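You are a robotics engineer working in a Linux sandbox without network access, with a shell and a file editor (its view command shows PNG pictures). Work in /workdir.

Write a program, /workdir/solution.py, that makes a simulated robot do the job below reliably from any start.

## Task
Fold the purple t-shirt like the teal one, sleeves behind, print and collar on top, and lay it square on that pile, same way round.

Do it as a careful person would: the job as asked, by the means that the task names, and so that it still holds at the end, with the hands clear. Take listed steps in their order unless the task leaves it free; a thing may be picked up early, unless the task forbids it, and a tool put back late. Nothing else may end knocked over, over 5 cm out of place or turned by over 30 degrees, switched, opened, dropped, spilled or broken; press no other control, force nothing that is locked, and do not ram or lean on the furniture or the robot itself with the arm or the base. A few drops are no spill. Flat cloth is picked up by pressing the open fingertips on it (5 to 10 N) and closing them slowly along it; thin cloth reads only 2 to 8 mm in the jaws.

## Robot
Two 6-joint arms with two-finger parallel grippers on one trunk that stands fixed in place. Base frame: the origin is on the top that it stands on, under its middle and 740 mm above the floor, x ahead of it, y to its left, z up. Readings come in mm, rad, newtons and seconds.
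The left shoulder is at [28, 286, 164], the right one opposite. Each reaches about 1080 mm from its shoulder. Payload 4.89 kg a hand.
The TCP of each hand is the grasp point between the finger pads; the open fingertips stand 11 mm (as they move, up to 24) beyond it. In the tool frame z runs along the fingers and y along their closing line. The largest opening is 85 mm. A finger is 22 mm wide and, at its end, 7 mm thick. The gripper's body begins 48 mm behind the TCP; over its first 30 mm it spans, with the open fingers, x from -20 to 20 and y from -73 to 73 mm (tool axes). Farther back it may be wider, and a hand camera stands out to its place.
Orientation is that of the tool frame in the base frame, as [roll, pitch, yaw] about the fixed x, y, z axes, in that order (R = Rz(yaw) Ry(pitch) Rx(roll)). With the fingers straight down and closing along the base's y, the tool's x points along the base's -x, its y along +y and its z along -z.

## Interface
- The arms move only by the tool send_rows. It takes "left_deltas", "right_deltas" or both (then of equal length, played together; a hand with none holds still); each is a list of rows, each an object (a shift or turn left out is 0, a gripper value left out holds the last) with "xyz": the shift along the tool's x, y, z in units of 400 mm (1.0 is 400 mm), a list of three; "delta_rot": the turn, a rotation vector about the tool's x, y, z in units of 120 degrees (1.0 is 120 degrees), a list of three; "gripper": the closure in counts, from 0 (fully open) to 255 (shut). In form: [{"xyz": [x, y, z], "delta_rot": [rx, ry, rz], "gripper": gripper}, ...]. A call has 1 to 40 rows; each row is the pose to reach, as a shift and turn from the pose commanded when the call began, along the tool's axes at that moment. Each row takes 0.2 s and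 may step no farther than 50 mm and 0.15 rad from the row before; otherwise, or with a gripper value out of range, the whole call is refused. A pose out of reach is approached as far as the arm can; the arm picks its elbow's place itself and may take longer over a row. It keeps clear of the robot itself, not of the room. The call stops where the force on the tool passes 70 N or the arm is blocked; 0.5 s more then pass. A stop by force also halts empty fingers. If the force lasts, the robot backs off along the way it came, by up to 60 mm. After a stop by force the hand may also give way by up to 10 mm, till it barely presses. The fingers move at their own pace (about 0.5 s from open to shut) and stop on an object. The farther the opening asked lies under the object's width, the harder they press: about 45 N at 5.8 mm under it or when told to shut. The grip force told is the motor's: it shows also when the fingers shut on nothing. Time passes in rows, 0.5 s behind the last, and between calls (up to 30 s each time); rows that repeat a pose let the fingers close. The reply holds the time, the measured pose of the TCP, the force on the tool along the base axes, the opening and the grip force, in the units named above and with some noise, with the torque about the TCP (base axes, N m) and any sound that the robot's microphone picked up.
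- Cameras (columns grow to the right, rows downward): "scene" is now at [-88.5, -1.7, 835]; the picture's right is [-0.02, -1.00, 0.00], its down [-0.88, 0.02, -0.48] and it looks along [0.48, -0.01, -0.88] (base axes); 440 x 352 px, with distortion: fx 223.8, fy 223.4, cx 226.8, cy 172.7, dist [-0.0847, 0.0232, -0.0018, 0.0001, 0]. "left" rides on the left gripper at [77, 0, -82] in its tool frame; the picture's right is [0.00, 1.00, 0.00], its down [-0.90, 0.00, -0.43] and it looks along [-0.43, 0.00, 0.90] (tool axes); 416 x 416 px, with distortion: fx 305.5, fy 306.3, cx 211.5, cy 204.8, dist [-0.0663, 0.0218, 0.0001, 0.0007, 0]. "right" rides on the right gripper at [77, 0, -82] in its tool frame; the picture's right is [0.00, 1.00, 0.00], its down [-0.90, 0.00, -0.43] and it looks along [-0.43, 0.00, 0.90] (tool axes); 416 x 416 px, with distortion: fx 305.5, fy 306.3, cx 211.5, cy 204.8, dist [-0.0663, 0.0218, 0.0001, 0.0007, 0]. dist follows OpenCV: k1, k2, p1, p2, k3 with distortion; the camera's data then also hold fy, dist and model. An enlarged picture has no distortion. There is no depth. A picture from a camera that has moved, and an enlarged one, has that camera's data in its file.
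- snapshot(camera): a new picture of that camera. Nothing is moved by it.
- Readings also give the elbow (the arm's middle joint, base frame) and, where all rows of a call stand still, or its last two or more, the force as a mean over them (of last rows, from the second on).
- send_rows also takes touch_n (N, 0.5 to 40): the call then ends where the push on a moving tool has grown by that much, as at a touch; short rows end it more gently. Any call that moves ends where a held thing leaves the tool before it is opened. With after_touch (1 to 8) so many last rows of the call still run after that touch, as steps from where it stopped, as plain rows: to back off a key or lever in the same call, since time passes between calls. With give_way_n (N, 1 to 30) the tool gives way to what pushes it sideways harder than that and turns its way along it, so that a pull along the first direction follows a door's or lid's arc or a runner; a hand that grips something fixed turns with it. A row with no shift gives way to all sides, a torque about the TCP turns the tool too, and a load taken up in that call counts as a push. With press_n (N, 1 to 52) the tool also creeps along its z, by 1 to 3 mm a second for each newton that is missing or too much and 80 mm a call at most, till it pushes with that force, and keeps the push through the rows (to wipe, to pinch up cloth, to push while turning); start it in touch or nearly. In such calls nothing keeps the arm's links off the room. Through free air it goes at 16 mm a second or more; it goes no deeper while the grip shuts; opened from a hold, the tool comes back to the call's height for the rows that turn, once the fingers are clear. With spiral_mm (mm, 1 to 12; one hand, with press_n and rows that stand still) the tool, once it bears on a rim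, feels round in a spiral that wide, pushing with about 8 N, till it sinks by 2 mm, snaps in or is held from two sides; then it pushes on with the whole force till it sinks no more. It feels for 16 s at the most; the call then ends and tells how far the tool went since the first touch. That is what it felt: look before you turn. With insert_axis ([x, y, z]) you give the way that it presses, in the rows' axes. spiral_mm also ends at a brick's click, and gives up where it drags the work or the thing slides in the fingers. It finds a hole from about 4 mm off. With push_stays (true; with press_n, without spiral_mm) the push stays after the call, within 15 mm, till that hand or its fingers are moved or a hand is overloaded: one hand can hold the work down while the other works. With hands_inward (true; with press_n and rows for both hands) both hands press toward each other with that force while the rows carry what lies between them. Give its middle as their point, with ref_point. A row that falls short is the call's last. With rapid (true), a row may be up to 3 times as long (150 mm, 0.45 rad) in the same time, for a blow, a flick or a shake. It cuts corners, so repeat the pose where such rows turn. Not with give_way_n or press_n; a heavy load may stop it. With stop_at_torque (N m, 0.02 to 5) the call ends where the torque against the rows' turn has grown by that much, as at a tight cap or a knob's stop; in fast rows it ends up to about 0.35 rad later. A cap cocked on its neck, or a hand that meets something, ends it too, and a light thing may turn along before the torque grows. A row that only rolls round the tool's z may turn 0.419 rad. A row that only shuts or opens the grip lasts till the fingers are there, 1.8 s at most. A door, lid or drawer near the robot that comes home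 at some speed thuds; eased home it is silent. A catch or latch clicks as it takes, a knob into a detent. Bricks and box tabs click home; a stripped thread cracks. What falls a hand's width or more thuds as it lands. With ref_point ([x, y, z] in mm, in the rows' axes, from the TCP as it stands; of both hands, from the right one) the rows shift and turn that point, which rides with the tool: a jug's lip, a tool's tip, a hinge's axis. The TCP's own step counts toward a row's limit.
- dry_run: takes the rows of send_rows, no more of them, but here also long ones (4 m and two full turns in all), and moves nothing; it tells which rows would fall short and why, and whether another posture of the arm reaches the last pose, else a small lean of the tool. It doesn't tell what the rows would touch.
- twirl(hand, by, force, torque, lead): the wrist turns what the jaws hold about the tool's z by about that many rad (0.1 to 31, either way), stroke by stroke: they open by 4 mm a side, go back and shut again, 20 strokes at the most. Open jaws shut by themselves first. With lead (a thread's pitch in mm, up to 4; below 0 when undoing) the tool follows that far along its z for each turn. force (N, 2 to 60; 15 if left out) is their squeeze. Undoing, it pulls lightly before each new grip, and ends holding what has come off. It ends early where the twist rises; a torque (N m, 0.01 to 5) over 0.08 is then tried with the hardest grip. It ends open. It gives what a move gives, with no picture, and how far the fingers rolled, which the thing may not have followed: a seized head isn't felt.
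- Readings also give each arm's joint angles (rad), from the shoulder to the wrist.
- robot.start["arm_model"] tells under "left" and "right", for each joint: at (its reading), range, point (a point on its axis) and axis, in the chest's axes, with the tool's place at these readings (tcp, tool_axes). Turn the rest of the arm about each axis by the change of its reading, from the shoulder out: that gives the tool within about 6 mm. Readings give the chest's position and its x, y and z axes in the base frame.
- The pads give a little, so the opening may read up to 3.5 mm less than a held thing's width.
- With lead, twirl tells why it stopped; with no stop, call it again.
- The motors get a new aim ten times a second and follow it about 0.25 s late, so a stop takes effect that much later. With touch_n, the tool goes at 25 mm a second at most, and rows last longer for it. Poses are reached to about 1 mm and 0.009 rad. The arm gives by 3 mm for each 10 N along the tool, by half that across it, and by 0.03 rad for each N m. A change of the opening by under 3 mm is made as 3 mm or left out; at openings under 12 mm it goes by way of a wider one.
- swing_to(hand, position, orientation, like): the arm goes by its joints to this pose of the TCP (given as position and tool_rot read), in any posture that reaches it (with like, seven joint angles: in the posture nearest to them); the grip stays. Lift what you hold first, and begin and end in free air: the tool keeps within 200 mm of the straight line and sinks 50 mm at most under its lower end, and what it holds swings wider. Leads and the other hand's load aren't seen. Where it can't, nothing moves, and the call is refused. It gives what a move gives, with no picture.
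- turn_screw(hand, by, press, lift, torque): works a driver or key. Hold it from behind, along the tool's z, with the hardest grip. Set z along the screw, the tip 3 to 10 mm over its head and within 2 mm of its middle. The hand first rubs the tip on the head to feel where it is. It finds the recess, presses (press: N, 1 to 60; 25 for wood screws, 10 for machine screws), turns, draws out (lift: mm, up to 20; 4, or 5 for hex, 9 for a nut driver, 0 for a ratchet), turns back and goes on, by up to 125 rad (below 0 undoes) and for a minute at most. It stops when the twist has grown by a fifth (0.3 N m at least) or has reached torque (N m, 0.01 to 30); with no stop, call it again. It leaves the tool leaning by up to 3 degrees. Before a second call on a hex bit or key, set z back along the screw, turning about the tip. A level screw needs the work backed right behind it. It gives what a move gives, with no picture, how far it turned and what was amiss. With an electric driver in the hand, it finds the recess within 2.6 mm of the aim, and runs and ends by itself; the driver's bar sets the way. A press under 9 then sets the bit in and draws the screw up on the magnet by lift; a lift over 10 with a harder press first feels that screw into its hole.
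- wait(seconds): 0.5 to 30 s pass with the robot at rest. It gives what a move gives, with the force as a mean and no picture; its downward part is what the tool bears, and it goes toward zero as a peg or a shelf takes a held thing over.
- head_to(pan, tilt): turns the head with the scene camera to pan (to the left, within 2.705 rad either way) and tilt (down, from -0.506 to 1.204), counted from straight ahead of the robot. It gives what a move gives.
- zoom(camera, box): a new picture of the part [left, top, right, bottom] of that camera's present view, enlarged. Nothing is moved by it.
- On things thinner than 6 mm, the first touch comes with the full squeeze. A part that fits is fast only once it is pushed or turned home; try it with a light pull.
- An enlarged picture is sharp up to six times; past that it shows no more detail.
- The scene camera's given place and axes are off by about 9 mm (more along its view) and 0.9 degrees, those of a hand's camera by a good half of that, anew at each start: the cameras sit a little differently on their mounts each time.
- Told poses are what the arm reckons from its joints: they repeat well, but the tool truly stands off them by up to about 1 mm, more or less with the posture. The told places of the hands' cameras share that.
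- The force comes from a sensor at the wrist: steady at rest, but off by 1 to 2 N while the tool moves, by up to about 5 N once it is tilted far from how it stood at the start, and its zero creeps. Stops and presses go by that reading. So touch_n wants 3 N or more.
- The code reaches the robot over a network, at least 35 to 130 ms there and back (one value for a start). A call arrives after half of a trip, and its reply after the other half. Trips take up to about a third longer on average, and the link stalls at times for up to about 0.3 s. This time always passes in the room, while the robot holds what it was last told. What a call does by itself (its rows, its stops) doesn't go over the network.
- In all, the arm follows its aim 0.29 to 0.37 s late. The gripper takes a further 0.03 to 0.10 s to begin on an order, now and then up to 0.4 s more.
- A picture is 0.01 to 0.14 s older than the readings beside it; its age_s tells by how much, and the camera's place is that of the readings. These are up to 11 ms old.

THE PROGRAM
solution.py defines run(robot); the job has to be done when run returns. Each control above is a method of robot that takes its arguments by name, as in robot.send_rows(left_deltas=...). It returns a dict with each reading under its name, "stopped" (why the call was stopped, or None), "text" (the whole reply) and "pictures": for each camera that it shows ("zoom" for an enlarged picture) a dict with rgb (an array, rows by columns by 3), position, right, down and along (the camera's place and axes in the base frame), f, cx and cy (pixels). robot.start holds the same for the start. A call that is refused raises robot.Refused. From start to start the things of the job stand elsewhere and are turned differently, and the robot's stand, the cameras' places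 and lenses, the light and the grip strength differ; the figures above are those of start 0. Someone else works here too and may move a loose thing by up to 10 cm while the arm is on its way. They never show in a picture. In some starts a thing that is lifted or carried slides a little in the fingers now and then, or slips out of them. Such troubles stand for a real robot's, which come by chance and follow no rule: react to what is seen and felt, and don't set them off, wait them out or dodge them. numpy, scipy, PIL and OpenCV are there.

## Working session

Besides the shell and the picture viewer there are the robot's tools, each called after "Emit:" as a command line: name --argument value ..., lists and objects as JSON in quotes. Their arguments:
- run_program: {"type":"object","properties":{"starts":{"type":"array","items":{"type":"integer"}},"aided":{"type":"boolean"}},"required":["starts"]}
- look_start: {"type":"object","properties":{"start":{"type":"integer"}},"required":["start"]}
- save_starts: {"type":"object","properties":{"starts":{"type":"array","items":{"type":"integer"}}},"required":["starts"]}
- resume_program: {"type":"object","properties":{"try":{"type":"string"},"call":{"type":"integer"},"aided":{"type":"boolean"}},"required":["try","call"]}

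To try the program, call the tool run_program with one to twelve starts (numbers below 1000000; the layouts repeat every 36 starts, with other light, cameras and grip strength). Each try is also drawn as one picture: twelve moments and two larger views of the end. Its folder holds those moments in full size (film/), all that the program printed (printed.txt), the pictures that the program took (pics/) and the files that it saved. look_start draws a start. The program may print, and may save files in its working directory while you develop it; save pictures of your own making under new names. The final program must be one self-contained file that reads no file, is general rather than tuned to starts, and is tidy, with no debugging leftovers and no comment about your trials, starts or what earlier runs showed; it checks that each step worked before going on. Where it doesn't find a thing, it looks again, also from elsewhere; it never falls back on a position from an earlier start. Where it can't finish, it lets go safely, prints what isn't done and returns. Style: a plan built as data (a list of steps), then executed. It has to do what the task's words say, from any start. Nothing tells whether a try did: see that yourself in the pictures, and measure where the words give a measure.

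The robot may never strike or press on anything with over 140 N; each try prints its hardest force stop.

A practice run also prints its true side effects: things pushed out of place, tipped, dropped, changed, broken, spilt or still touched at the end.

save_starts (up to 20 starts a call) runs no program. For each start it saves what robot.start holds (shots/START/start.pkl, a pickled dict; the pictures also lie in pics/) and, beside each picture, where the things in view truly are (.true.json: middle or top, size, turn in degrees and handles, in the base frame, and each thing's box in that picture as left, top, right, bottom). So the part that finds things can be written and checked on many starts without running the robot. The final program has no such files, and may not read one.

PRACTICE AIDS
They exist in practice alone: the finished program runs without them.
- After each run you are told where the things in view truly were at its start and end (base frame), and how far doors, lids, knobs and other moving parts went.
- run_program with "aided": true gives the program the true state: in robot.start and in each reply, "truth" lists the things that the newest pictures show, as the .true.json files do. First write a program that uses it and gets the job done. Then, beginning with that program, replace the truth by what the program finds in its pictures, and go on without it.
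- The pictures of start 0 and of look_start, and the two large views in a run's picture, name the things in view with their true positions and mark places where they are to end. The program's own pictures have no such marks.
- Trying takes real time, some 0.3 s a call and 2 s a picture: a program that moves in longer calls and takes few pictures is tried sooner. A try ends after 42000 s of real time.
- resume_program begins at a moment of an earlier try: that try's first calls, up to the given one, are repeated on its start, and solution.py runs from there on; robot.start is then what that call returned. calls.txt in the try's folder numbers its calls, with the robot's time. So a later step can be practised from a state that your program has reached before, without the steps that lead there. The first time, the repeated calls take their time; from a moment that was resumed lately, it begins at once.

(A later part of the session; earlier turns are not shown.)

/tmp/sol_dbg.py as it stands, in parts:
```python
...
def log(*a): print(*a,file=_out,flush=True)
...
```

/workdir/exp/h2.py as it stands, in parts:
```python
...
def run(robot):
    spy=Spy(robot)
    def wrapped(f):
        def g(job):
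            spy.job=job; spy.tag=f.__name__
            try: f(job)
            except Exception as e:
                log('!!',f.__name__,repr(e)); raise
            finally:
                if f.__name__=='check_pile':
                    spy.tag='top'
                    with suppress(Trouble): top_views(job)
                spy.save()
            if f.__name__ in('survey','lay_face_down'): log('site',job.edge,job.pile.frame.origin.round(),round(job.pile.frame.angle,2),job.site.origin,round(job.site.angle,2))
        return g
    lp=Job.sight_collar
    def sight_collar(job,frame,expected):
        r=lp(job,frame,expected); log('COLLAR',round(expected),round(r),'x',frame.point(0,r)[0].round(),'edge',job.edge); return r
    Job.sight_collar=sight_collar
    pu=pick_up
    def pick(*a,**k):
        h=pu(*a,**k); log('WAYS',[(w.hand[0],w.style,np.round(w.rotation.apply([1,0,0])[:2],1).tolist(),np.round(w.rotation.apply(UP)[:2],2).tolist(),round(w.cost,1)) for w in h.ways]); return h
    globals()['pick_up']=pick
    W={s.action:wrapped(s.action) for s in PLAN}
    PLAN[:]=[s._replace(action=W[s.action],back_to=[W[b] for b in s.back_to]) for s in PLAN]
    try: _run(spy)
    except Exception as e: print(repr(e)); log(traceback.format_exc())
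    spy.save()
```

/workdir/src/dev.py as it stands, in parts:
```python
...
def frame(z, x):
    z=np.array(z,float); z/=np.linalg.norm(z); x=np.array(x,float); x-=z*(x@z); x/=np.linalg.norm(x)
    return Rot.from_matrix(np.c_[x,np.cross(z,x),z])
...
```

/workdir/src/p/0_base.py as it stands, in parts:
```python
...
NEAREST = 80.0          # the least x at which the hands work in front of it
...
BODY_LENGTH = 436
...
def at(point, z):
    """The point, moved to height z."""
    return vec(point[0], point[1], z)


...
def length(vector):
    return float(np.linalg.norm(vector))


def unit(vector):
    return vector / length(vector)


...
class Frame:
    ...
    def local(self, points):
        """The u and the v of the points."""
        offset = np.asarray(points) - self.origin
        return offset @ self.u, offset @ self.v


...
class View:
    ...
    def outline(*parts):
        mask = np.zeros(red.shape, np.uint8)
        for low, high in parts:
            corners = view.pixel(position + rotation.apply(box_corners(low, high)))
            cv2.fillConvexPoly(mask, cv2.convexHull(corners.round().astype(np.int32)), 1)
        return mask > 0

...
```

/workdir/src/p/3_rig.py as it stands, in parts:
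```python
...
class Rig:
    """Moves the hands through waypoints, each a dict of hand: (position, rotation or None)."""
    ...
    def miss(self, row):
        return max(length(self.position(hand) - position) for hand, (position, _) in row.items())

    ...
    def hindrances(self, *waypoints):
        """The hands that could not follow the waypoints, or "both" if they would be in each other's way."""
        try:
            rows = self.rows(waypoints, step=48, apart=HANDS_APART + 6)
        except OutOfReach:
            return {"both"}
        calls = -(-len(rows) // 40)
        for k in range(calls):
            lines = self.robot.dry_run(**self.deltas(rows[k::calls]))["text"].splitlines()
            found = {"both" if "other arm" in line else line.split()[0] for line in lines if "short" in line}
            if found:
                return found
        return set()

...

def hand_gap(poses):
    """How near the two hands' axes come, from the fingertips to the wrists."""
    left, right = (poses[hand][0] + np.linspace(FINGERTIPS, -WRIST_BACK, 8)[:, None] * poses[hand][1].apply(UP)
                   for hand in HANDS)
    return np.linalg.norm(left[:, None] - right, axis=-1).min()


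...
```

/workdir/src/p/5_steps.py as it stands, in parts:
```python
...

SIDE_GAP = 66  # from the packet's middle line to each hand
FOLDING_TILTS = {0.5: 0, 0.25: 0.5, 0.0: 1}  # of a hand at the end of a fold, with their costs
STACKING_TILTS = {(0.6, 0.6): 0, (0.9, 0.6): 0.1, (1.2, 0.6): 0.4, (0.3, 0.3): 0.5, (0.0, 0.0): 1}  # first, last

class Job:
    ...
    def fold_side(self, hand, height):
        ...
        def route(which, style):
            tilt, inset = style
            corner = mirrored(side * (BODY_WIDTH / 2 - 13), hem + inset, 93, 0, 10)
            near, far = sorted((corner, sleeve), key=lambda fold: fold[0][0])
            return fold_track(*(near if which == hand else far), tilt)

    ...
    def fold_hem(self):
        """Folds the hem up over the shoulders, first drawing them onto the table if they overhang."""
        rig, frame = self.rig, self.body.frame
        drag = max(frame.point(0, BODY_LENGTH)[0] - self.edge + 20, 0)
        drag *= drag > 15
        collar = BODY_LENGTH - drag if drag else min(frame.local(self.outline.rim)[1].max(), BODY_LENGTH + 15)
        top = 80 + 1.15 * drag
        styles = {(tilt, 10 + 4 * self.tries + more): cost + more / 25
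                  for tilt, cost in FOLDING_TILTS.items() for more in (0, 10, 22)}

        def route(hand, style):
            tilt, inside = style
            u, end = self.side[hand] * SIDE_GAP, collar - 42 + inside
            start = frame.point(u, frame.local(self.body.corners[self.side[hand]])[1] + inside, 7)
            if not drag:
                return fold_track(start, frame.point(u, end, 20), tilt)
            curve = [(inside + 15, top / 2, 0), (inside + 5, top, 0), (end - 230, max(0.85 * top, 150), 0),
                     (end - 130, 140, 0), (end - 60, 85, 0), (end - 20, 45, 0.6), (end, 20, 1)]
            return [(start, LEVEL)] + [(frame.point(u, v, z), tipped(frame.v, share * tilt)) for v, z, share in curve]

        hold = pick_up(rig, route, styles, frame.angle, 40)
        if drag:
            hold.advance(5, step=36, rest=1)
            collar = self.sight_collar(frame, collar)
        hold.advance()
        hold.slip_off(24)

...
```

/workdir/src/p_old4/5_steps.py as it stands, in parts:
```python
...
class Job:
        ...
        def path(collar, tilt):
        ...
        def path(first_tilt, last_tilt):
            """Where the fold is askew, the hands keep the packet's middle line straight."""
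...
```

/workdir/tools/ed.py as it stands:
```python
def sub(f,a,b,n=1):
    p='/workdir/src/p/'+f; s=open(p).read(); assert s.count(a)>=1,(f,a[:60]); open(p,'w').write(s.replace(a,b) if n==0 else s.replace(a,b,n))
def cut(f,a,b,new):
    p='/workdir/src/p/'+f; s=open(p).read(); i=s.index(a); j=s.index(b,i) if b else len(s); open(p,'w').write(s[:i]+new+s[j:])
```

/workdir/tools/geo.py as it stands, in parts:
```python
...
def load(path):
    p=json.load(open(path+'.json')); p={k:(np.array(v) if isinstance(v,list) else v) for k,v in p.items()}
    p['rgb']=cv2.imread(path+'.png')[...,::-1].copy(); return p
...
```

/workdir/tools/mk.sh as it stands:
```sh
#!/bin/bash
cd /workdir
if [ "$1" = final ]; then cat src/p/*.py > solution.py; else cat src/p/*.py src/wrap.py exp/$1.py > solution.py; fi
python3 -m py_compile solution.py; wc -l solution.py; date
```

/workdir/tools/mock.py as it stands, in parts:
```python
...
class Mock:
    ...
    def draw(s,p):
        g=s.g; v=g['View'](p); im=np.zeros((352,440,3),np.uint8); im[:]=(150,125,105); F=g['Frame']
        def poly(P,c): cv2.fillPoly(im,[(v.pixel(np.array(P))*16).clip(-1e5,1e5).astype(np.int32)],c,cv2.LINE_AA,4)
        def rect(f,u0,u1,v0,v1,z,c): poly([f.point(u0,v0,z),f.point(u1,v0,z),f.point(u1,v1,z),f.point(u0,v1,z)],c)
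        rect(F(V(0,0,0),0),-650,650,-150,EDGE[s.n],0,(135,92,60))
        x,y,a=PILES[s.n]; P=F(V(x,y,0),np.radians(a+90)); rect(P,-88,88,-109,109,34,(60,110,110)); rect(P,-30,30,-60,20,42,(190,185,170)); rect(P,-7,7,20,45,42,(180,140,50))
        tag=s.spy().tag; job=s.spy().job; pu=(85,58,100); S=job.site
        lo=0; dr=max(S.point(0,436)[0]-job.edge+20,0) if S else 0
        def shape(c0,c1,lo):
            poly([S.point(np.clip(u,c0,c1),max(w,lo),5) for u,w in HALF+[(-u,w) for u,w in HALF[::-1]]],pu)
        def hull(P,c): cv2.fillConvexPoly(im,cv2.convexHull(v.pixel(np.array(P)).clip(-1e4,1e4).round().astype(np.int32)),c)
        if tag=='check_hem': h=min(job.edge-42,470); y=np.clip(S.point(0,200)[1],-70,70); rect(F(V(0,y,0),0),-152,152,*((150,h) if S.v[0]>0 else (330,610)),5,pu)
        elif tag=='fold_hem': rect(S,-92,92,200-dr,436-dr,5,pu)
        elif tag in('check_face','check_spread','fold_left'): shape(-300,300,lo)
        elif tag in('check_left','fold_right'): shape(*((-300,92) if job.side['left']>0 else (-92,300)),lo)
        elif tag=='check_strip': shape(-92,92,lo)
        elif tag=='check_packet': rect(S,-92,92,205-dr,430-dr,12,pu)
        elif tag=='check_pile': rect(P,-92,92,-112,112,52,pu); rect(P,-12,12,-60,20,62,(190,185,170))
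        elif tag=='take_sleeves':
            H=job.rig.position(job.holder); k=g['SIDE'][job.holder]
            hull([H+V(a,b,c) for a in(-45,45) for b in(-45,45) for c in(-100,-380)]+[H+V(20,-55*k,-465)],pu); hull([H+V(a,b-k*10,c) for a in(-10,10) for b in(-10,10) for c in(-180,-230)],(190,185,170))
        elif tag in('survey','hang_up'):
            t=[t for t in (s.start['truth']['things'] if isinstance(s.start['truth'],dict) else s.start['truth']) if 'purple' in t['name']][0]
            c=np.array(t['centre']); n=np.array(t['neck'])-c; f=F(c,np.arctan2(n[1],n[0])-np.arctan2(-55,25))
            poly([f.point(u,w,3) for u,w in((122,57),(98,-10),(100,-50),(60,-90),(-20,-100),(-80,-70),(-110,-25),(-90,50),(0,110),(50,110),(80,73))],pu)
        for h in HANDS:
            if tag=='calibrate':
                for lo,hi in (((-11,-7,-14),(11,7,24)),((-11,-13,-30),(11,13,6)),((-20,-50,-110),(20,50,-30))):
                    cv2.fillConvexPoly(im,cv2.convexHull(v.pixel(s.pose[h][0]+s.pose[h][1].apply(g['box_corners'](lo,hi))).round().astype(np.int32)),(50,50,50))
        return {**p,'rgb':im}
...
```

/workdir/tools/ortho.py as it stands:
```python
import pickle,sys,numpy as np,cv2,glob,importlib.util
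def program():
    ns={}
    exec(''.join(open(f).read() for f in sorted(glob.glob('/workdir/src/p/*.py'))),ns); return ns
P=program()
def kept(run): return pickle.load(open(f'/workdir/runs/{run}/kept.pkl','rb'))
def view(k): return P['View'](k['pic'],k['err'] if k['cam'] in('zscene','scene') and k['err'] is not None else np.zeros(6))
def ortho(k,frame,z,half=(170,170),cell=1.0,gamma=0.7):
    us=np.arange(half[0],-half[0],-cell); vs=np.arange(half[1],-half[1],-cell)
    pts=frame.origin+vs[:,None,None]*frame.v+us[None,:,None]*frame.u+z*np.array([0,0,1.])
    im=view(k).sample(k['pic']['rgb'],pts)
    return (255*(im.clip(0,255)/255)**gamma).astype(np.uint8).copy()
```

View /workdir/runs/026_start21/film.png

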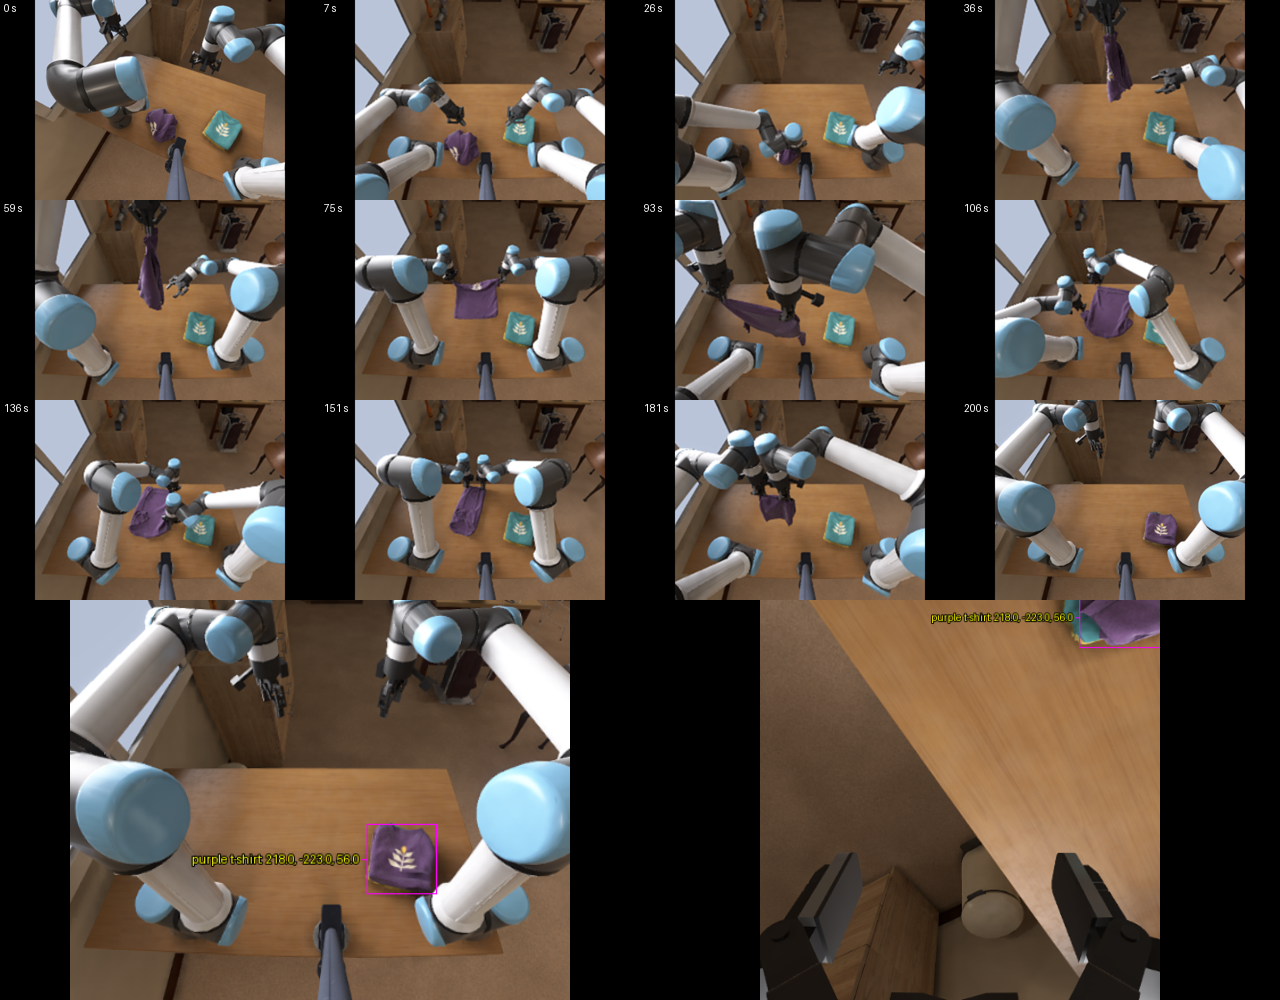

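```bash
cd /workdir && rm -rf src/p_old6 && cp -r src/p src/p_old6 && python3 - <<'E'
import sys; sys.path.insert(0,'tools')
from ed import *
sub('3_rig.py','''        except OutOfReach:
            return {"both"}
        calls =''','''        except OutOfReach:
            return {"both"}
        rows = [{hand: (with_margin(position), rotation) for hand, (position, rotation) in row.items()}
                for row in rows]
        calls =''')
sub('3_rig.py','''def hand_gap(poses):''','''def with_margin(position):
    """A position by the camera post, moved a little nearer to it."""
    outward = at(position, 0)
    return position - 6 * unit(outward) * (length(outward) < 2 * NEAREST)


def hand_gap(poses):''')
sub('5_steps.py','hem + inset, 93, 0, 10)','hem + inset, 89, 0, 10)')
sub('5_steps.py','''        collar = BODY_LENGTH - drag if drag else min(frame.local(self.outline.rim)[1].max(), BODY_LENGTH + 15)
''','''        seen = min(frame.local(self.outline.rim)[1].max(), BODY_LENGTH + 15)
        collar = BODY_LENGTH - drag if drag else seen - STRIP_CREEP
''')
sub('5_steps.py','collar - 42 + inside','collar - 45 + inside')
sub('5_steps.py','''SIDE_GAP = 66  # from the packet's middle line to each hand
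''','''SIDE_GAP = 66     # from the packet's middle line to each hand
STRIP_CREEP = 15  # how far the shirt slides after its hem when that is lifted
''')
s=open('exp/h2.py').read()
s=s.replace('''    pu=pick_up
''','''    sd=Rig.send
    def send(rig,rows,openings=(),**o):
        try: sd(rig,rows,openings,**o)
        finally:
            if not o and rig.miss(rows[-1])>12: log('   MISS',[(h,np.round(p[0]).tolist()) for h,p in rows[-1].items()],rig.reply['text'][:500].replace('\\n',' | '))
    Rig.send=send
    pu=pick_up
''')
open('exp/h2.py','w').write(s)
E
cat tools/mockall.sh; tools/mk.sh h2 && timeout 500 tools/mockall.sh 19 21 4 2>&1 | tail -20
```

```text
#!/bin/bash
cd /workdir
one(){ n=$1; mkdir -p /tmp/mk$n; sed "s#/tmp/mk#/tmp/mk$n#g" tools/mock.py > /tmp/mk$n/mock.py; (python3 /tmp/mk$n/mock.py $n 2>&1 | cut -c1-200 | tr '\n' ' '; echo "dry $(grep -c dry /tmp/mk$n/log.txt)") > /tmp/mock_$n.txt; }
export -f one
echo "$@" | tr ' ' '\n' | xargs -P 2 -I{} bash -c 'one {}'
for n in "$@"; do cat /tmp/mock_$n.txt; done
1406 solution.py
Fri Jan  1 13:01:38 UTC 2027
The purple t-shirt lies folded on the pile. 19 t 132 dry 0
The purple t-shirt lies folded on the pile. 21 t 130 dry 0
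The purple t-shirt lies folded on the pile. 4 t 126 dry 1
```

Emit:
run_program --starts '[19,18,60,61,63,67,70,36,37,39,41,45]' --aided true

```text
start 19: the program ran to its end; ended at 178 s after 110 calls; force stops 0; side effects: none; picture: runs/027_start19/film.png
truly, at the start (base frame, mm): purple t-shirt middle [271.0, 21.0, 24.0], its own corners (two of the hem, then the upper outer ends) [[300.0, 29.0, 1.0], [278.0, 41.0, 1.0], [222.0, -3.0, 1.0], [285.0, 103.0, 7.0]], the middle of its top edge [272.0, -39.0, 10.0], 24% lying open; folded teal t-shirt middle [294.0, 344.0, 31.0], turned 73.0 degrees; folded yellow t-shirt middle [296.0, 340.0, 10.0], turned 70.0 degrees
truly, at the end (base frame, mm): purple t-shirt middle [306.0, 338.0, 57.0], its own corners (two of the hem, then the upper outer ends) [[207.0, 301.0, 44.0], [258.0, 416.0, 49.0], [246.0, 322.0, 55.0], [291.0, 395.0, 62.0]], the middle of its top edge [179.0, 361.0, 42.0], 29% lying open
The purple t-shirt lies folded on the pile.

start 18: the program ran to its end; ended at 194 s after 115 calls; force stops 0; side effects: none; picture: runs/027_start18/film.png
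truly, at the start (base frame, mm): purple t-shirt middle [121.0, 156.0, 24.0], its own corners (two of the hem, then the upper outer ends) [[97.0, 137.0, 1.0], [122.0, 135.0, 1.0], [157.0, 197.0, 1.0], [140.0, 75.0, 7.0]], the middle of its top edge [96.0, 211.0, 10.0], 23% lying open
truly, at the end (base frame, mm): purple t-shirt middle [246.0, -270.0, 56.0], its own corners (two of the hem, then the upper outer ends) [[375.0, -285.0, 43.0], [277.0, -405.0, 61.0], [214.0, -281.0, 46.0], [253.0, -312.0, 53.0]], the middle of its top edge [344.0, -327.0, 44.0], 28% lying open
The purple t-shirt lies folded on the pile.

start 60: the program ran to its end; ended at 182 s after 109 calls; force stops 0; side effects: none; picture: runs/027_start60/film.png
truly, at the start (base frame, mm): purple t-shirt middle [387.0, -93.0, 24.0], its own corners (two of the hem, then the upper outer ends) [[416.0, -81.0, 1.0], [392.0, -72.0, 1.0], [342.0, -122.0, 1.0], [392.0, -10.0, 7.0]], the middle of its top edge [395.0, -153.0, 10.0], 23% lying open; folded teal t-shirt middle [307.0, 328.0, 31.0], turned 100.0 degrees; folded yellow t-shirt middle [307.0, 319.0, 10.0], turned 97.0 degrees
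truly, at the end (base frame, mm): purple t-shirt middle [327.0, 335.0, 57.0], its own corners (two of the hem, then the upper outer ends) [[260.0, 280.0, 43.0], [237.0, 363.0, 53.0], [277.0, 331.0, 56.0], [290.0, 364.0, 55.0]], the middle of its top edge [198.0, 321.0, 43.0], 28% lying open
The purple t-shirt lies folded on the pile.

start 61: the program ran to its end; ended at 178 s after 105 calls; force stops 0; side effects: none; picture: runs/027_start61/film.png
truly, at the start (base frame, mm): purple t-shirt middle [420.0, -76.0, 24.0], its own corners (two of the hem, then the upper outer ends) [[444.0, -57.0, 1.0], [419.0, -55.0, 1.0], [384.0, -117.0, 1.0], [401.0, 5.0, 7.0]], the middle of its top edge [444.0, -131.0, 10.0], 24% lying open; folded teal t-shirt middle [299.0, 276.0, 31.0], turned 82.0 degrees; folded yellow t-shirt middle [301.0, 279.0, 10.0], turned 80.0 degrees
truly, at the end (base frame, mm): purple t-shirt middle [313.0, 272.0, 58.0], its own corners (two of the hem, then the upper outer ends) [[259.0, 211.0, 49.0], [266.0, 326.0, 43.0], [258.0, 279.0, 47.0], [297.0, 311.0, 57.0]], the middle of its top edge [180.0, 286.0, 37.0], 31% lying open; folded teal t-shirt middle [299.0, 276.0, 31.0], turned 82.0 degrees
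The purple t-shirt lies folded on the pile.

start 63: the program ran to its end; ended at 189 s after 118 calls; force stops 0; side effects: none; picture: runs/027_start63/film.png
truly, at the start (base frame, mm): purple t-shirt middle [297.0, -31.0, 24.0], its own corners (two of the hem, then the upper outer ends) [[326.0, -21.0, 1.0], [302.0, -11.0, 1.0], [251.0, -60.0, 1.0], [303.0, 51.0, 7.0]], the middle of its top edge [304.0, -92.0, 10.0], 24% lying open; folded teal t-shirt middle [326.0, 311.0, 31.0], turned 113.0 degrees; folded yellow t-shirt middle [329.0, 309.0, 10.0], turned 111.0 degrees
truly, at the end (base frame, mm): purple t-shirt middle [348.0, 321.0, 57.0], its own corners (two of the hem, then the upper outer ends) [[301.0, 242.0, 44.0], [254.0, 334.0, 44.0], [314.0, 295.0, 67.0], [305.0, 332.0, 46.0]], the middle of its top edge [227.0, 273.0, 43.0], 28% lying open; folded teal t-shirt middle [326.0, 311.0, 31.0], turned 113.0 degrees
The purple t-shirt lies folded on the pile.

start 67: the program ran to its end; ended at 192 s after 108 calls; force stops 0; side effects: none; picture: runs/027_start67/film.png
truly, at the start (base frame, mm): purple t-shirt middle [283.0, -53.0, 24.0], its own corners (two of the hem, then the upper outer ends) [[312.0, -41.0, 1.0], [288.0, -32.0, 1.0], [238.0, -82.0, 1.0], [288.0, 30.0, 7.0]], the middle of its top edge [292.0, -113.0, 10.0], 24% lying open; folded teal t-shirt middle [302.0, 304.0, 31.0], turned 106.0 degrees; folded yellow t-shirt middle [303.0, 296.0, 10.0], turned 103.0 degrees
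truly, at the end (base frame, mm): purple t-shirt middle [313.0, 309.0, 56.0], its own corners (two of the hem, then the upper outer ends) [[246.0, 231.0, 43.0], [214.0, 332.0, 49.0], [283.0, 267.0, 59.0], [273.0, 332.0, 46.0]], the middle of its top edge [191.0, 281.0, 43.0], 29% lying open
The purple t-shirt lies folded on the pile.

start 70: the program ran to its end; ended at 189 s after 106 calls; force stops 0; side effects: none; picture: runs/027_start70/film.png
truly, at the start (base frame, mm): purple t-shirt middle [286.0, -64.0, 24.0], its own corners (two of the hem, then the upper outer ends) [[316.0, -58.0, 1.0], [294.0, -45.0, 1.0], [236.0, -85.0, 1.0], [305.0, 16.0, 7.0]], the middle of its top edge [284.0, -125.0, 10.0], 24% lying open; folded teal t-shirt middle [301.0, 376.0, 31.0], turned 82.0 degrees; folded yellow t-shirt middle [302.0, 379.0, 10.0], turned 79.0 degrees
truly, at the end (base frame, mm): purple t-shirt middle [320.0, 375.0, 56.0], its own corners (two of the hem, then the upper outer ends) [[236.0, 326.0, 44.0], [232.0, 433.0, 48.0], [276.0, 343.0, 53.0], [295.0, 425.0, 58.0]], the middle of its top edge [200.0, 398.0, 43.0], 28% lying open
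The purple t-shirt lies folded on the pile.

start 36: the program ran to its end; ended at 182 s after 105 calls; force stops 0; side effects: none; picture: runs/027_start36/film.png
truly, at the start (base frame, mm): purple t-shirt middle [348.0, -59.0, 24.0], its own corners (two of the hem, then the upper outer ends) [[372.0, -40.0, 1.0], [347.0, -38.0, 1.0], [313.0, -101.0, 1.0], [328.0, 21.0, 7.0]], the middle of its top edge [373.0, -114.0, 10.0], 23% lying open; folded teal t-shirt middle [256.0, 260.0, 31.0], turned 77.0 degrees; folded yellow t-shirt middle [257.0, 259.0, 10.0], turned 75.0 degrees
truly, at the end (base frame, mm): purple t-shirt middle [268.0, 256.0, 58.0], its own corners (two of the hem, then the upper outer ends) [[172.0, 205.0, 43.0], [216.0, 317.0, 47.0], [212.0, 243.0, 57.0], [247.0, 293.0, 51.0]], the middle of its top edge [142.0, 295.0, 40.0], 30% lying open
The purple t-shirt lies folded on the pile.

start 37: the program ran to its end; ended at 243 s after 142 calls; force stops 0; side effects: none; picture: runs/027_start37/film.png
truly, at the start (base frame, mm): purple t-shirt middle [293.0, -31.0, 24.0], its own corners (two of the hem, then the upper outer ends) [[324.0, -30.0, 1.0], [304.0, -14.0, 1.0], [241.0, -45.0, 1.0], [324.0, 45.0, 7.0]], the middle of its top edge [282.0, -91.0, 10.0], 24% lying open; folded teal t-shirt middle [305.0, 244.0, 31.0], turned 109.0 degrees; folded yellow t-shirt middle [307.0, 238.0, 10.0], turned 106.0 degrees
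truly, at the end (base frame, mm): purple t-shirt middle [325.0, 250.0, 57.0], its own corners (two of the hem, then the upper outer ends) [[264.0, 176.0, 49.0], [243.0, 253.0, 45.0], [302.0, 276.0, 55.0], [340.0, 264.0, 53.0]], the middle of its top edge [199.0, 201.0, 43.0], 29% lying open; folded teal t-shirt middle [305.0, 244.0, 31.0], turned 109.0 degrees; folded yellow t-shirt middle [307.0, 238.0, 10.0], turned 106.0 degrees
Could not see it lie spread: the shirt does not lie spread out.
Could not see it lie spread: a sleeve is curled up.
The purple t-shirt lies folded on the pile.

start 39: the program ran to its end; ended at 186 s after 117 calls; force stops 0; side effects: none; picture: runs/027_start39/film.png
truly, at the start (base frame, mm): purple t-shirt middle [320.0, -118.0, 24.0], its own corners (two of the hem, then the upper outer ends) [[349.0, -106.0, 1.0], [325.0, -97.0, 1.0], [275.0, -148.0, 1.0], [325.0, -35.0, 7.0]], the middle of its top edge [329.0, -178.0, 10.0], 23% lying open
truly, at the end (base frame, mm): purple t-shirt middle [309.0, 231.0, 58.0], its own corners (two of the hem, then the upper outer ends) [[266.0, 157.0, 51.0], [227.0, 242.0, 53.0], [270.0, 184.0, 62.0], [256.0, 229.0, 46.0]], the middle of its top edge [192.0, 165.0, 43.0], 29% lying open; folded teal t-shirt middle [292.0, 219.0, 31.0], turned 121.0 degrees
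The purple t-shirt lies folded on the pile.

start 41: the program ran to its end; ended at 225 s after 141 calls; force stops 0; side effects: none; picture: runs/027_start41/film.png
truly, at the start (base frame, mm): purple t-shirt middle [320.0, -120.0, 24.0], its own corners (two of the hem, then the upper outer ends) [[349.0, -111.0, 1.0], [326.0, -100.0, 1.0], [271.0, -145.0, 1.0], [333.0, -38.0, 7.0]], the middle of its top edge [322.0, -180.0, 10.0], 24% lying open; folded teal t-shirt middle [287.0, 246.0, 31.0], turned 102.0 degrees; folded yellow t-shirt middle [287.0, 237.0, 10.0], turned 99.0 degrees
truly, at the end (base frame, mm): purple t-shirt middle [298.0, 253.0, 57.0], its own corners (two of the hem, then the upper outer ends) [[226.0, 169.0, 43.0], [226.0, 284.0, 43.0], [252.0, 203.0, 56.0], [255.0, 273.0, 51.0]], the middle of its top edge [167.0, 240.0, 41.0], 29% lying open
The purple t-shirt lies folded on the pile.

start 45: the program ran to its end; ended at 239 s after 152 calls; force stops 0; side effects: none; picture: runs/027_start45/film.png
truly, at the start (base frame, mm): purple t-shirt middle [410.0, -144.0, 24.0], its own corners (two of the hem, then the upper outer ends) [[438.0, -132.0, 1.0], [414.0, -124.0, 1.0], [365.0, -175.0, 1.0], [412.0, -61.0, 7.0]], the middle of its top edge [420.0, -204.0, 10.0], 23% lying open
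truly, at the end (base frame, mm): purple t-shirt middle [266.0, 252.0, 57.0], its own corners (two of the hem, then the upper outer ends) [[144.0, 199.0, 50.0], [196.0, 316.0, 43.0], [266.0, 297.0, 55.0], [257.0, 235.0, 46.0]], the middle of its top edge [145.0, 281.0, 43.0], 27% lying open
Could not see it lie spread: a sleeve is curled up.
Could not see it lie spread: the shirt does not lie spread out.
The purple t-shirt lies folded on the pile.
```

```bash
cd /workdir && python3 tools/packs.py 027 19,18,60,61,63,67,70,36,37,39,41,45 6; grep -H "!!\|MISS" runs/027_start*/log.txt | cut -c1-400
```

```text
19 u -89.0 97.0 v -103.0 neck [ 17. 115.] top 84.0 hem [[67, 71], [-58, 55]]
18 u -114.0 90.0 v -116.0 neck [-3. 90.] top 80.0 hem [[49, 94], [-105, 72]]
60 u -89.0 80.0 v -110.0 neck [-10. 109.] top 83.0 hem [[40, 54], [-46, 64]]
61 u -90.0 95.0 v -111.0 neck [  7. 119.] top 85.0 hem [[70, 31], [-45, 40]]
63 u -92.0 85.0 v -114.0 neck [ -4. 106.] top 85.0 hem [[54, 50], [-49, 57]]
67 u -97.0 87.0 v -105.0 neck [ -8. 113.] top 78.0 hem [[55, 74], [-51, 77]]
70 u -88.0 89.0 v -111.0 neck [ -8. 103.] top 81.0 hem [[59, 57], [-47, 76]]
36 u -86.0 92.0 v -108.0 neck [ -8. 119.] top 82.0 hem [[72, 69], [-47, 52]]
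37 u -94.0 83.0 v -111.0 neck [  6. 114.] top 81.0 hem [[51, 61], [-29, 56]]
39 u -87.0 84.0 v -114.0 neck [ -5. 114.] top 80.0 hem [[40, 54], [-53, 44]]
41 u -85.0 89.0 v -112.0 neck [-19. 119.] top 82.0 hem [[63, 76], [-50, 52]]
45 u -91.0 86.0 v -116.0 neck [-6. 98.] top 79.0 hem [[74, 83], [-51, 55]]
runs/027_start18/log.txt:   MISS [('left', [560.0, 170.0, 380.0]), ('right', [560.0, -170.0, 380.0])] clock: 129.3 | left_position: [568.6, 103.2, 208.5] | left_tool_rot: [-2.756, 0.044, 2.849] | left_contact_force: [1.8, 0.4, -2.3] | left_torque: [-0.19, 0.28, -0.11] | left_width: 24.0 | left_finger_force: 0.0 | left_joint angles: [0.171, 0.22, 0.0, 1.731, 1.944, 1.182, -0.131] | left_elbow: [150
runs/027_start18/log.txt:   MISS [('left', [560.0, 170.0, 380.0]), ('right', [560.0, -170.0, 380.0])] clock: 130.3 | left_position: [569.9, 102.4, 209.3] | left_tool_rot: [-2.754, 0.033, 2.848] | left_contact_force: [2.0, 0.3, -1.8] | left_torque: [-0.15, 0.31, -0.11] | left_width: 24.0 | left_finger_force: 0.1 | left_joint angles: [0.171, 0.225, 0.0, 1.719, 1.93, 1.182, -0.131] | left_elbow: [153
runs/027_start18/log.txt:   MISS [('left', [560.0, 170.0, 380.0]), ('right', [560.0, -170.0, 380.0])] clock: 131.2 | left_position: [568.5, 106.7, 218.7] | left_tool_rot: [-2.775, 0.047, 2.812] | left_contact_force: [1.6, 0.5, -1.4] | left_torque: [-0.14, 0.25, -0.1] | left_width: 24.0 | left_finger_force: 0.0 | left_joint angles: [0.173, 0.211, 0.0, 1.707, 1.906, 1.203, -0.169] | left_elbow: [147
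runs/027_start37/log.txt:!! check_spread Trouble('the shirt does not lie spread out')
runs/027_start37/log.txt:!! check_spread Trouble('a sleeve is curled up')
runs/027_start45/log.txt:!! check_spread Trouble('a sleeve is curled up')
runs/027_start45/log.txt:!! check_spread Trouble('the shirt does not lie spread out')
```

View /workdir/view/b.png

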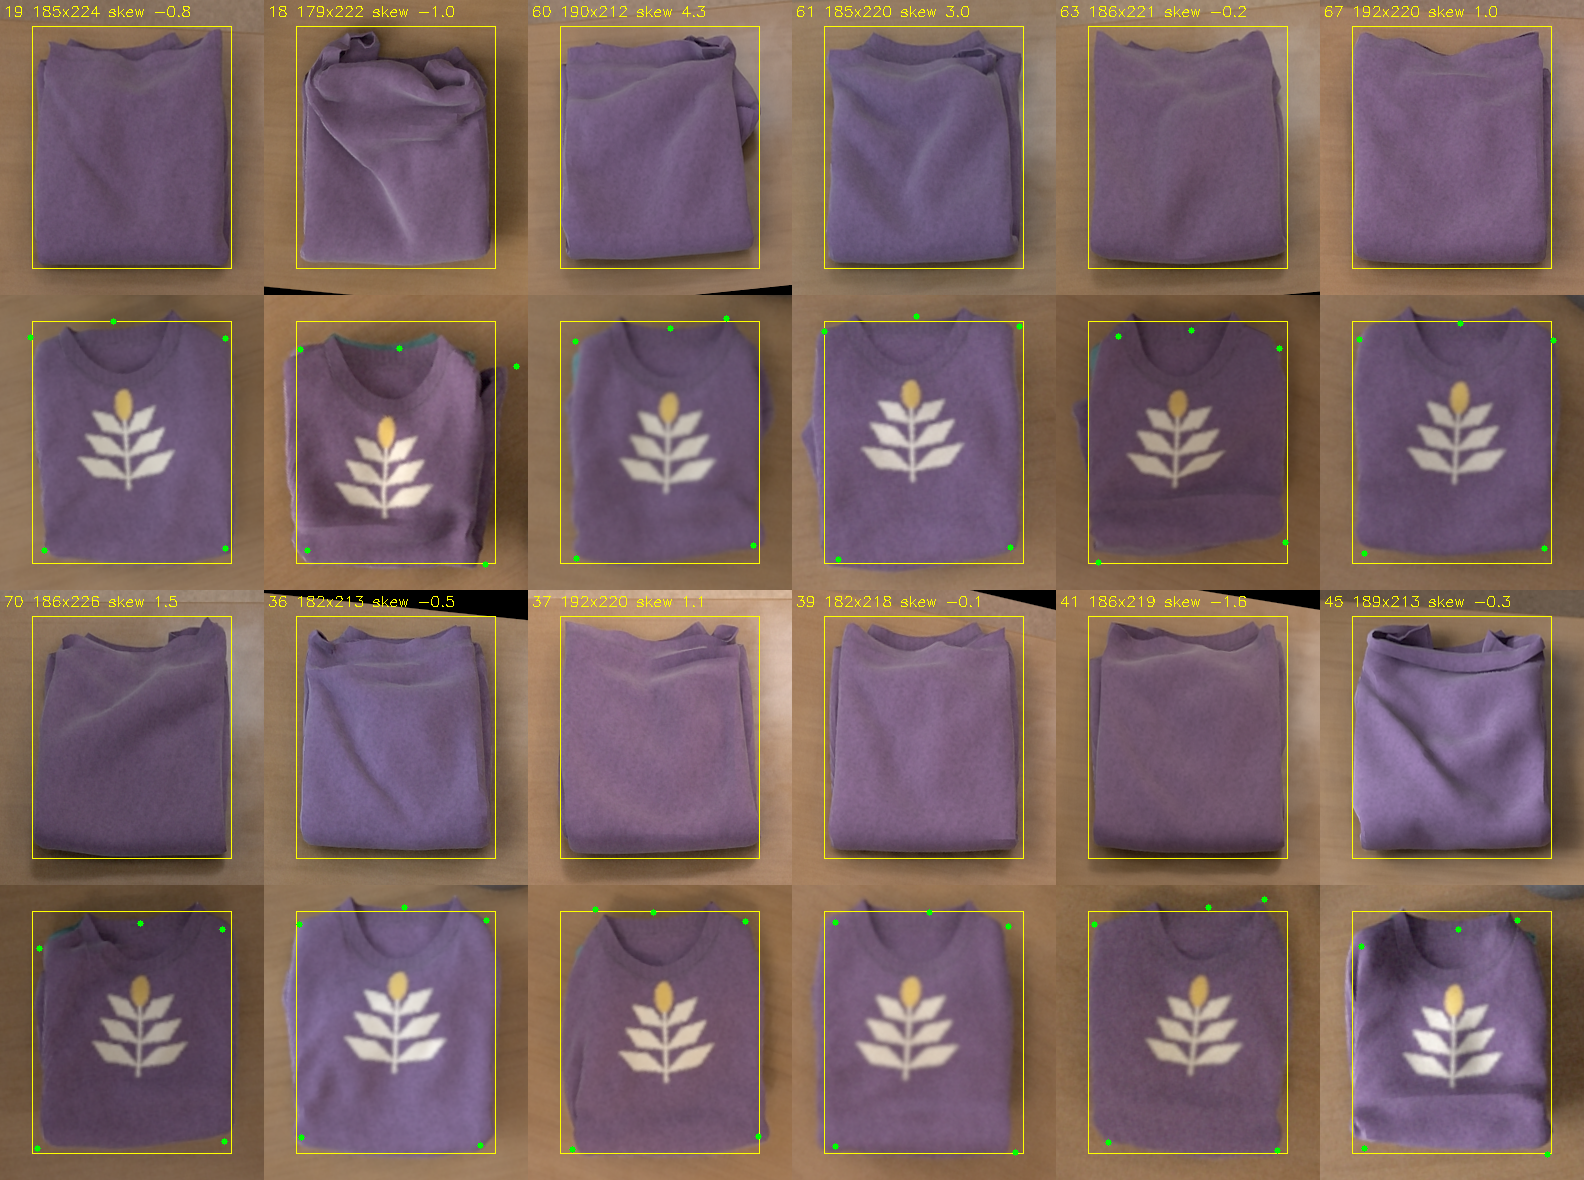

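```bash
cd /workdir && python3 - <<'E'
import pickle,numpy as np,cv2
ims=[]
for n,tags in ((18,('check_spread','check_left','check_strip','check_packet','check_pile')),(37,('check_spread','check_strip','check_packet')),(45,('check_spread','check_strip','check_packet'))):
    K=pickle.load(open(f'runs/027_start{n}/kept.pkl','rb'))
    for i,e in enumerate(K):
        if e['tag'] in tags and not (i+1<len(K) and K[i+1]['tag']==e['tag'] and K[i+1]['t']==e['t']):
            W=380; im=(255*(e['pic']['rgb'][...,::-1]/255.)**0.7).astype(np.uint8); s=min(W/im.shape[1],W/im.shape[0]); im=cv2.resize(im,None,fx=s,fy=s,interpolation=cv2.INTER_AREA)
            c=np.zeros((W,W,3),np.uint8); c[:im.shape[0],:im.shape[1]]=im[:W,:W]; cv2.putText(c,f"{n} {e['tag']} t{e['t']:.0f}",(4,14),0,0.5,(0,255,255),1); ims.append(c)
while len(ims)%5: ims.append(ims[0]*0)
cv2.imwrite('view/b.png',np.vstack([np.hstack(ims[i:i+5]) for i in range(0,len(ims),5)]))
E
grep -v "take_sleeves\|MISS" runs/027_start18/log.txt | sed -n 14,80p | cut -c1-200
```

```text
lay_out send_rows 18  t 65.4 real 1055  l[619, 264, 80] w2.4 r[618, -124, 78] w2.4
lay_out send_rows 4  t 67.4 real 1077  l[618, 264, 170] w50.4 r[618, -125, 169] w49.6
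check_hem send_rows 12  t 70.5 real 1079  l[560, 170, 381] w50.4 r[559, -170, 380] w49.6
lay_face_down send_rows 9  t 74.0 real 1084  l[350, 177, 71] w36.5 r[391, -90, 70] w35.5
lay_face_down send_rows 3  t 76.4 real 1095  l[350, 177, 29] w36.5 r[391, -89, 28] w35.5
lay_face_down send_rows 6 P t 84.2 real 1209  l[351, 177, 26] w3.5 r[392, -89, 27] w3.5
WAYS [('l', 0.0, [-0.2, 1.0], [0.0, 0.0], np.float64(-0.6)), ('r', 0.0, [0.2, -1.0], [0.0, 0.0], np.float64(-0.5))]
lay_face_down send_rows 22  t 89.3 real 1283  l[166, 285, 468] w3.5 r[122, 10, 465] w3.2
lay_face_down send_rows 19  t 94.1 real 1351  l[589, 229, 28] w3.5 r[552, -47, 34] w3.5
lay_face_down send_rows 4  t 95.8 real 1364  l[589, 229, 113] w31.7 r[552, -47, 117] w32.3
site 648.0 [ 265. -274.    0.] -0.53 [592.  88.   0.] 3.0
check_face send_rows 7  t 98.0 real 1366  l[560, 171, 380] w31.7 r[560, -169, 381] w32.3
fold_left send_rows 11  t 102.0 real 1371  l[326, 328, 70] w31.7 r[582, 220, 70] w32.3
fold_left send_rows 3  t 104.6 real 1387  l[326, 328, 28] w31.7 r[582, 220, 29] w32.3
fold_left send_rows 6 P t 107.5 real 1432  l[327, 328, 26] w2.4 r[583, 220, 29] w1.9
WAYS [('l', (0.5, 15), [-1.0, 0.1], [0.0, 0.0], np.float64(-0.8)), ('r', (0.5, 15), [-1.0, 0.1], [0.0, 0.0], np.float64(-0.4))]
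fold_left send_rows 10  t 110.2 real 1476  l[305, 71, 38] w2.4 r[568, 101, 33] w1.9
fold_left send_rows 4  t 112.0 real 1496  l[302, 45, 122] w24.3 r[565, 75, 117] w24.0
check_left send_rows 10  t 114.8 real 1498  l[560, 170, 378] w24.3 r[560, -170, 380] w24.0
fold_right send_rows 9  t 118.1 real 1503  l[559, -61, 67] w32.3 r[320, -64, 69] w32.0
fold_right send_rows 3  t 120.5 real 1523  l[558, -61, 28] w32.3 r[321, -64, 28] w32.0
fold_right send_rows 6 P t 123.9 real 1588  l[559, -61, 28] w2.4 r[322, -63, 29] w4.5
WAYS [('l', (0.5, 15), [-1.0, 0.1], [0.0, 0.0], np.float64(-0.6)), ('r', (0.5, 15), [-1.0, 0.1], [0.0, 0.0], np.float64(-0.4))]
fold_right send_rows 8  t 126.2 real 1636  l[569, 57, 33] w1.9 r[344, 101, 44] w4.0
fold_right send_rows 4  t 128.0 real 1660  l[571, 84, 117] w24.0 r[348, 127, 128] w24.0
check_strip send_rows 10  t 129.3 real 1663  l[569, 103, 208] w24.0 r[380, 83, 193] w24.0
check_strip send_rows 8  t 130.3 real 1664  l[570, 102, 209] w24.0 r[383, 80, 196] w24.0
check_strip send_rows 8  t 131.2 real 1664  l[568, 107, 219] w24.0 r[384, 78, 197] w24.0
check_strip send_rows 7  t 133.3 real 1666  l[560, 170, 380] w24.0
check_strip send_rows 9  t 135.9 real 1668  r[562, -170, 379] w24.0
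   dry: left hand would fall short: row 24, 25, 26 (row 24: the arm would meet the robot's body; short by 23.0 mm and 0.035 rad; another posture of the arm reaches the last pose)
   dry: left hand would fall short: row 24, 25, 26 (row 24: the arm would meet the robot's body; short by 20.0 mm and 0.035 rad; another posture of the arm reaches the last pose)
fold_hem send_rows 8  t 138.8 real 1672  l[587, 143, 73] w40.0 r[576, 13, 73] w40.0
fold_hem send_rows 3  t 141.3 real 1691  l[587, 143, 31] w40.0 r[576, 13, 32] w40.0
fold_hem send_rows 6 P t 148.8 real 2141  l[588, 143, 29] w6.4 r[576, 13, 33] w3.2
WAYS [('l', (0.25, 10), [0.1, 1.0], [0.0, 0.0], np.float64(0.2)), ('r', (0.5, 10), [-0.1, -1.0], [0.0, 0.0], np.float64(-0.6))]
fold_hem send_rows 16  t 152.8 real 2397  l[236, 184, 43] w5.1 r[214, 54, 43] w3.2
fold_hem send_rows 4  t 154.5 real 2470  l[222, 186, 126] w24.3 r[188, 57, 126] w24.0
check_packet send_rows 12  t 157.7 real 2472  l[561, 173, 378] w24.3 r[560, -168, 381] w24.0
stack send_rows 10  t 161.4 real 2479  l[395, 168, 79] w46.4 r[383, 40, 80] w46.1
stack send_rows 3  t 163.8 real 2564  l[395, 168, 37] w46.4 r[383, 40, 38] w46.4
stack send_rows 6 P t 171.8 real 3032  l[396, 167, 33] w6.1 r[383, 39, 35] w6.1
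WAYS [('l', (66, 0, 0.6, 0.6), [0.1, 1.0], [-0.01, -0.13], np.float64(0.1)), ('r', (66, 0, 0.3, 0.3), [-0.1, -1.0], [-0.03, -0.26], np.float64(1.1))]
stack send_rows 9  t 174.3 real 3096  l[298, 180, 342] w4.0 r[282, 50, 344] w4.5
stack send_rows 15  t 178.3 real 3175  l[414, -280, 331] w3.5 r[354, -395, 335] w4.5
stack send_rows 16  t 182.3 real 3270  l[212, -163, 80] w3.5 r[154, -274, 81] w4.5
stack send_rows 4  t 184.5 real 3311  l[184, -148, 163] w27.5 r[140, -266, 164] w28.5
check_pile send_rows 13  t 188.0 real 3314  l[559, 171, 380] w27.5 r[561, -169, 379] w28.5
top send_rows 9  t 191.0 real 3318  l[559, 300, 380] w85.1 r[335, -274, 399] w85.1
top send_rows 9  t 193.6 real 3320  l[559, 170, 380] w85.1 r[560, -169, 378] w85.1
```

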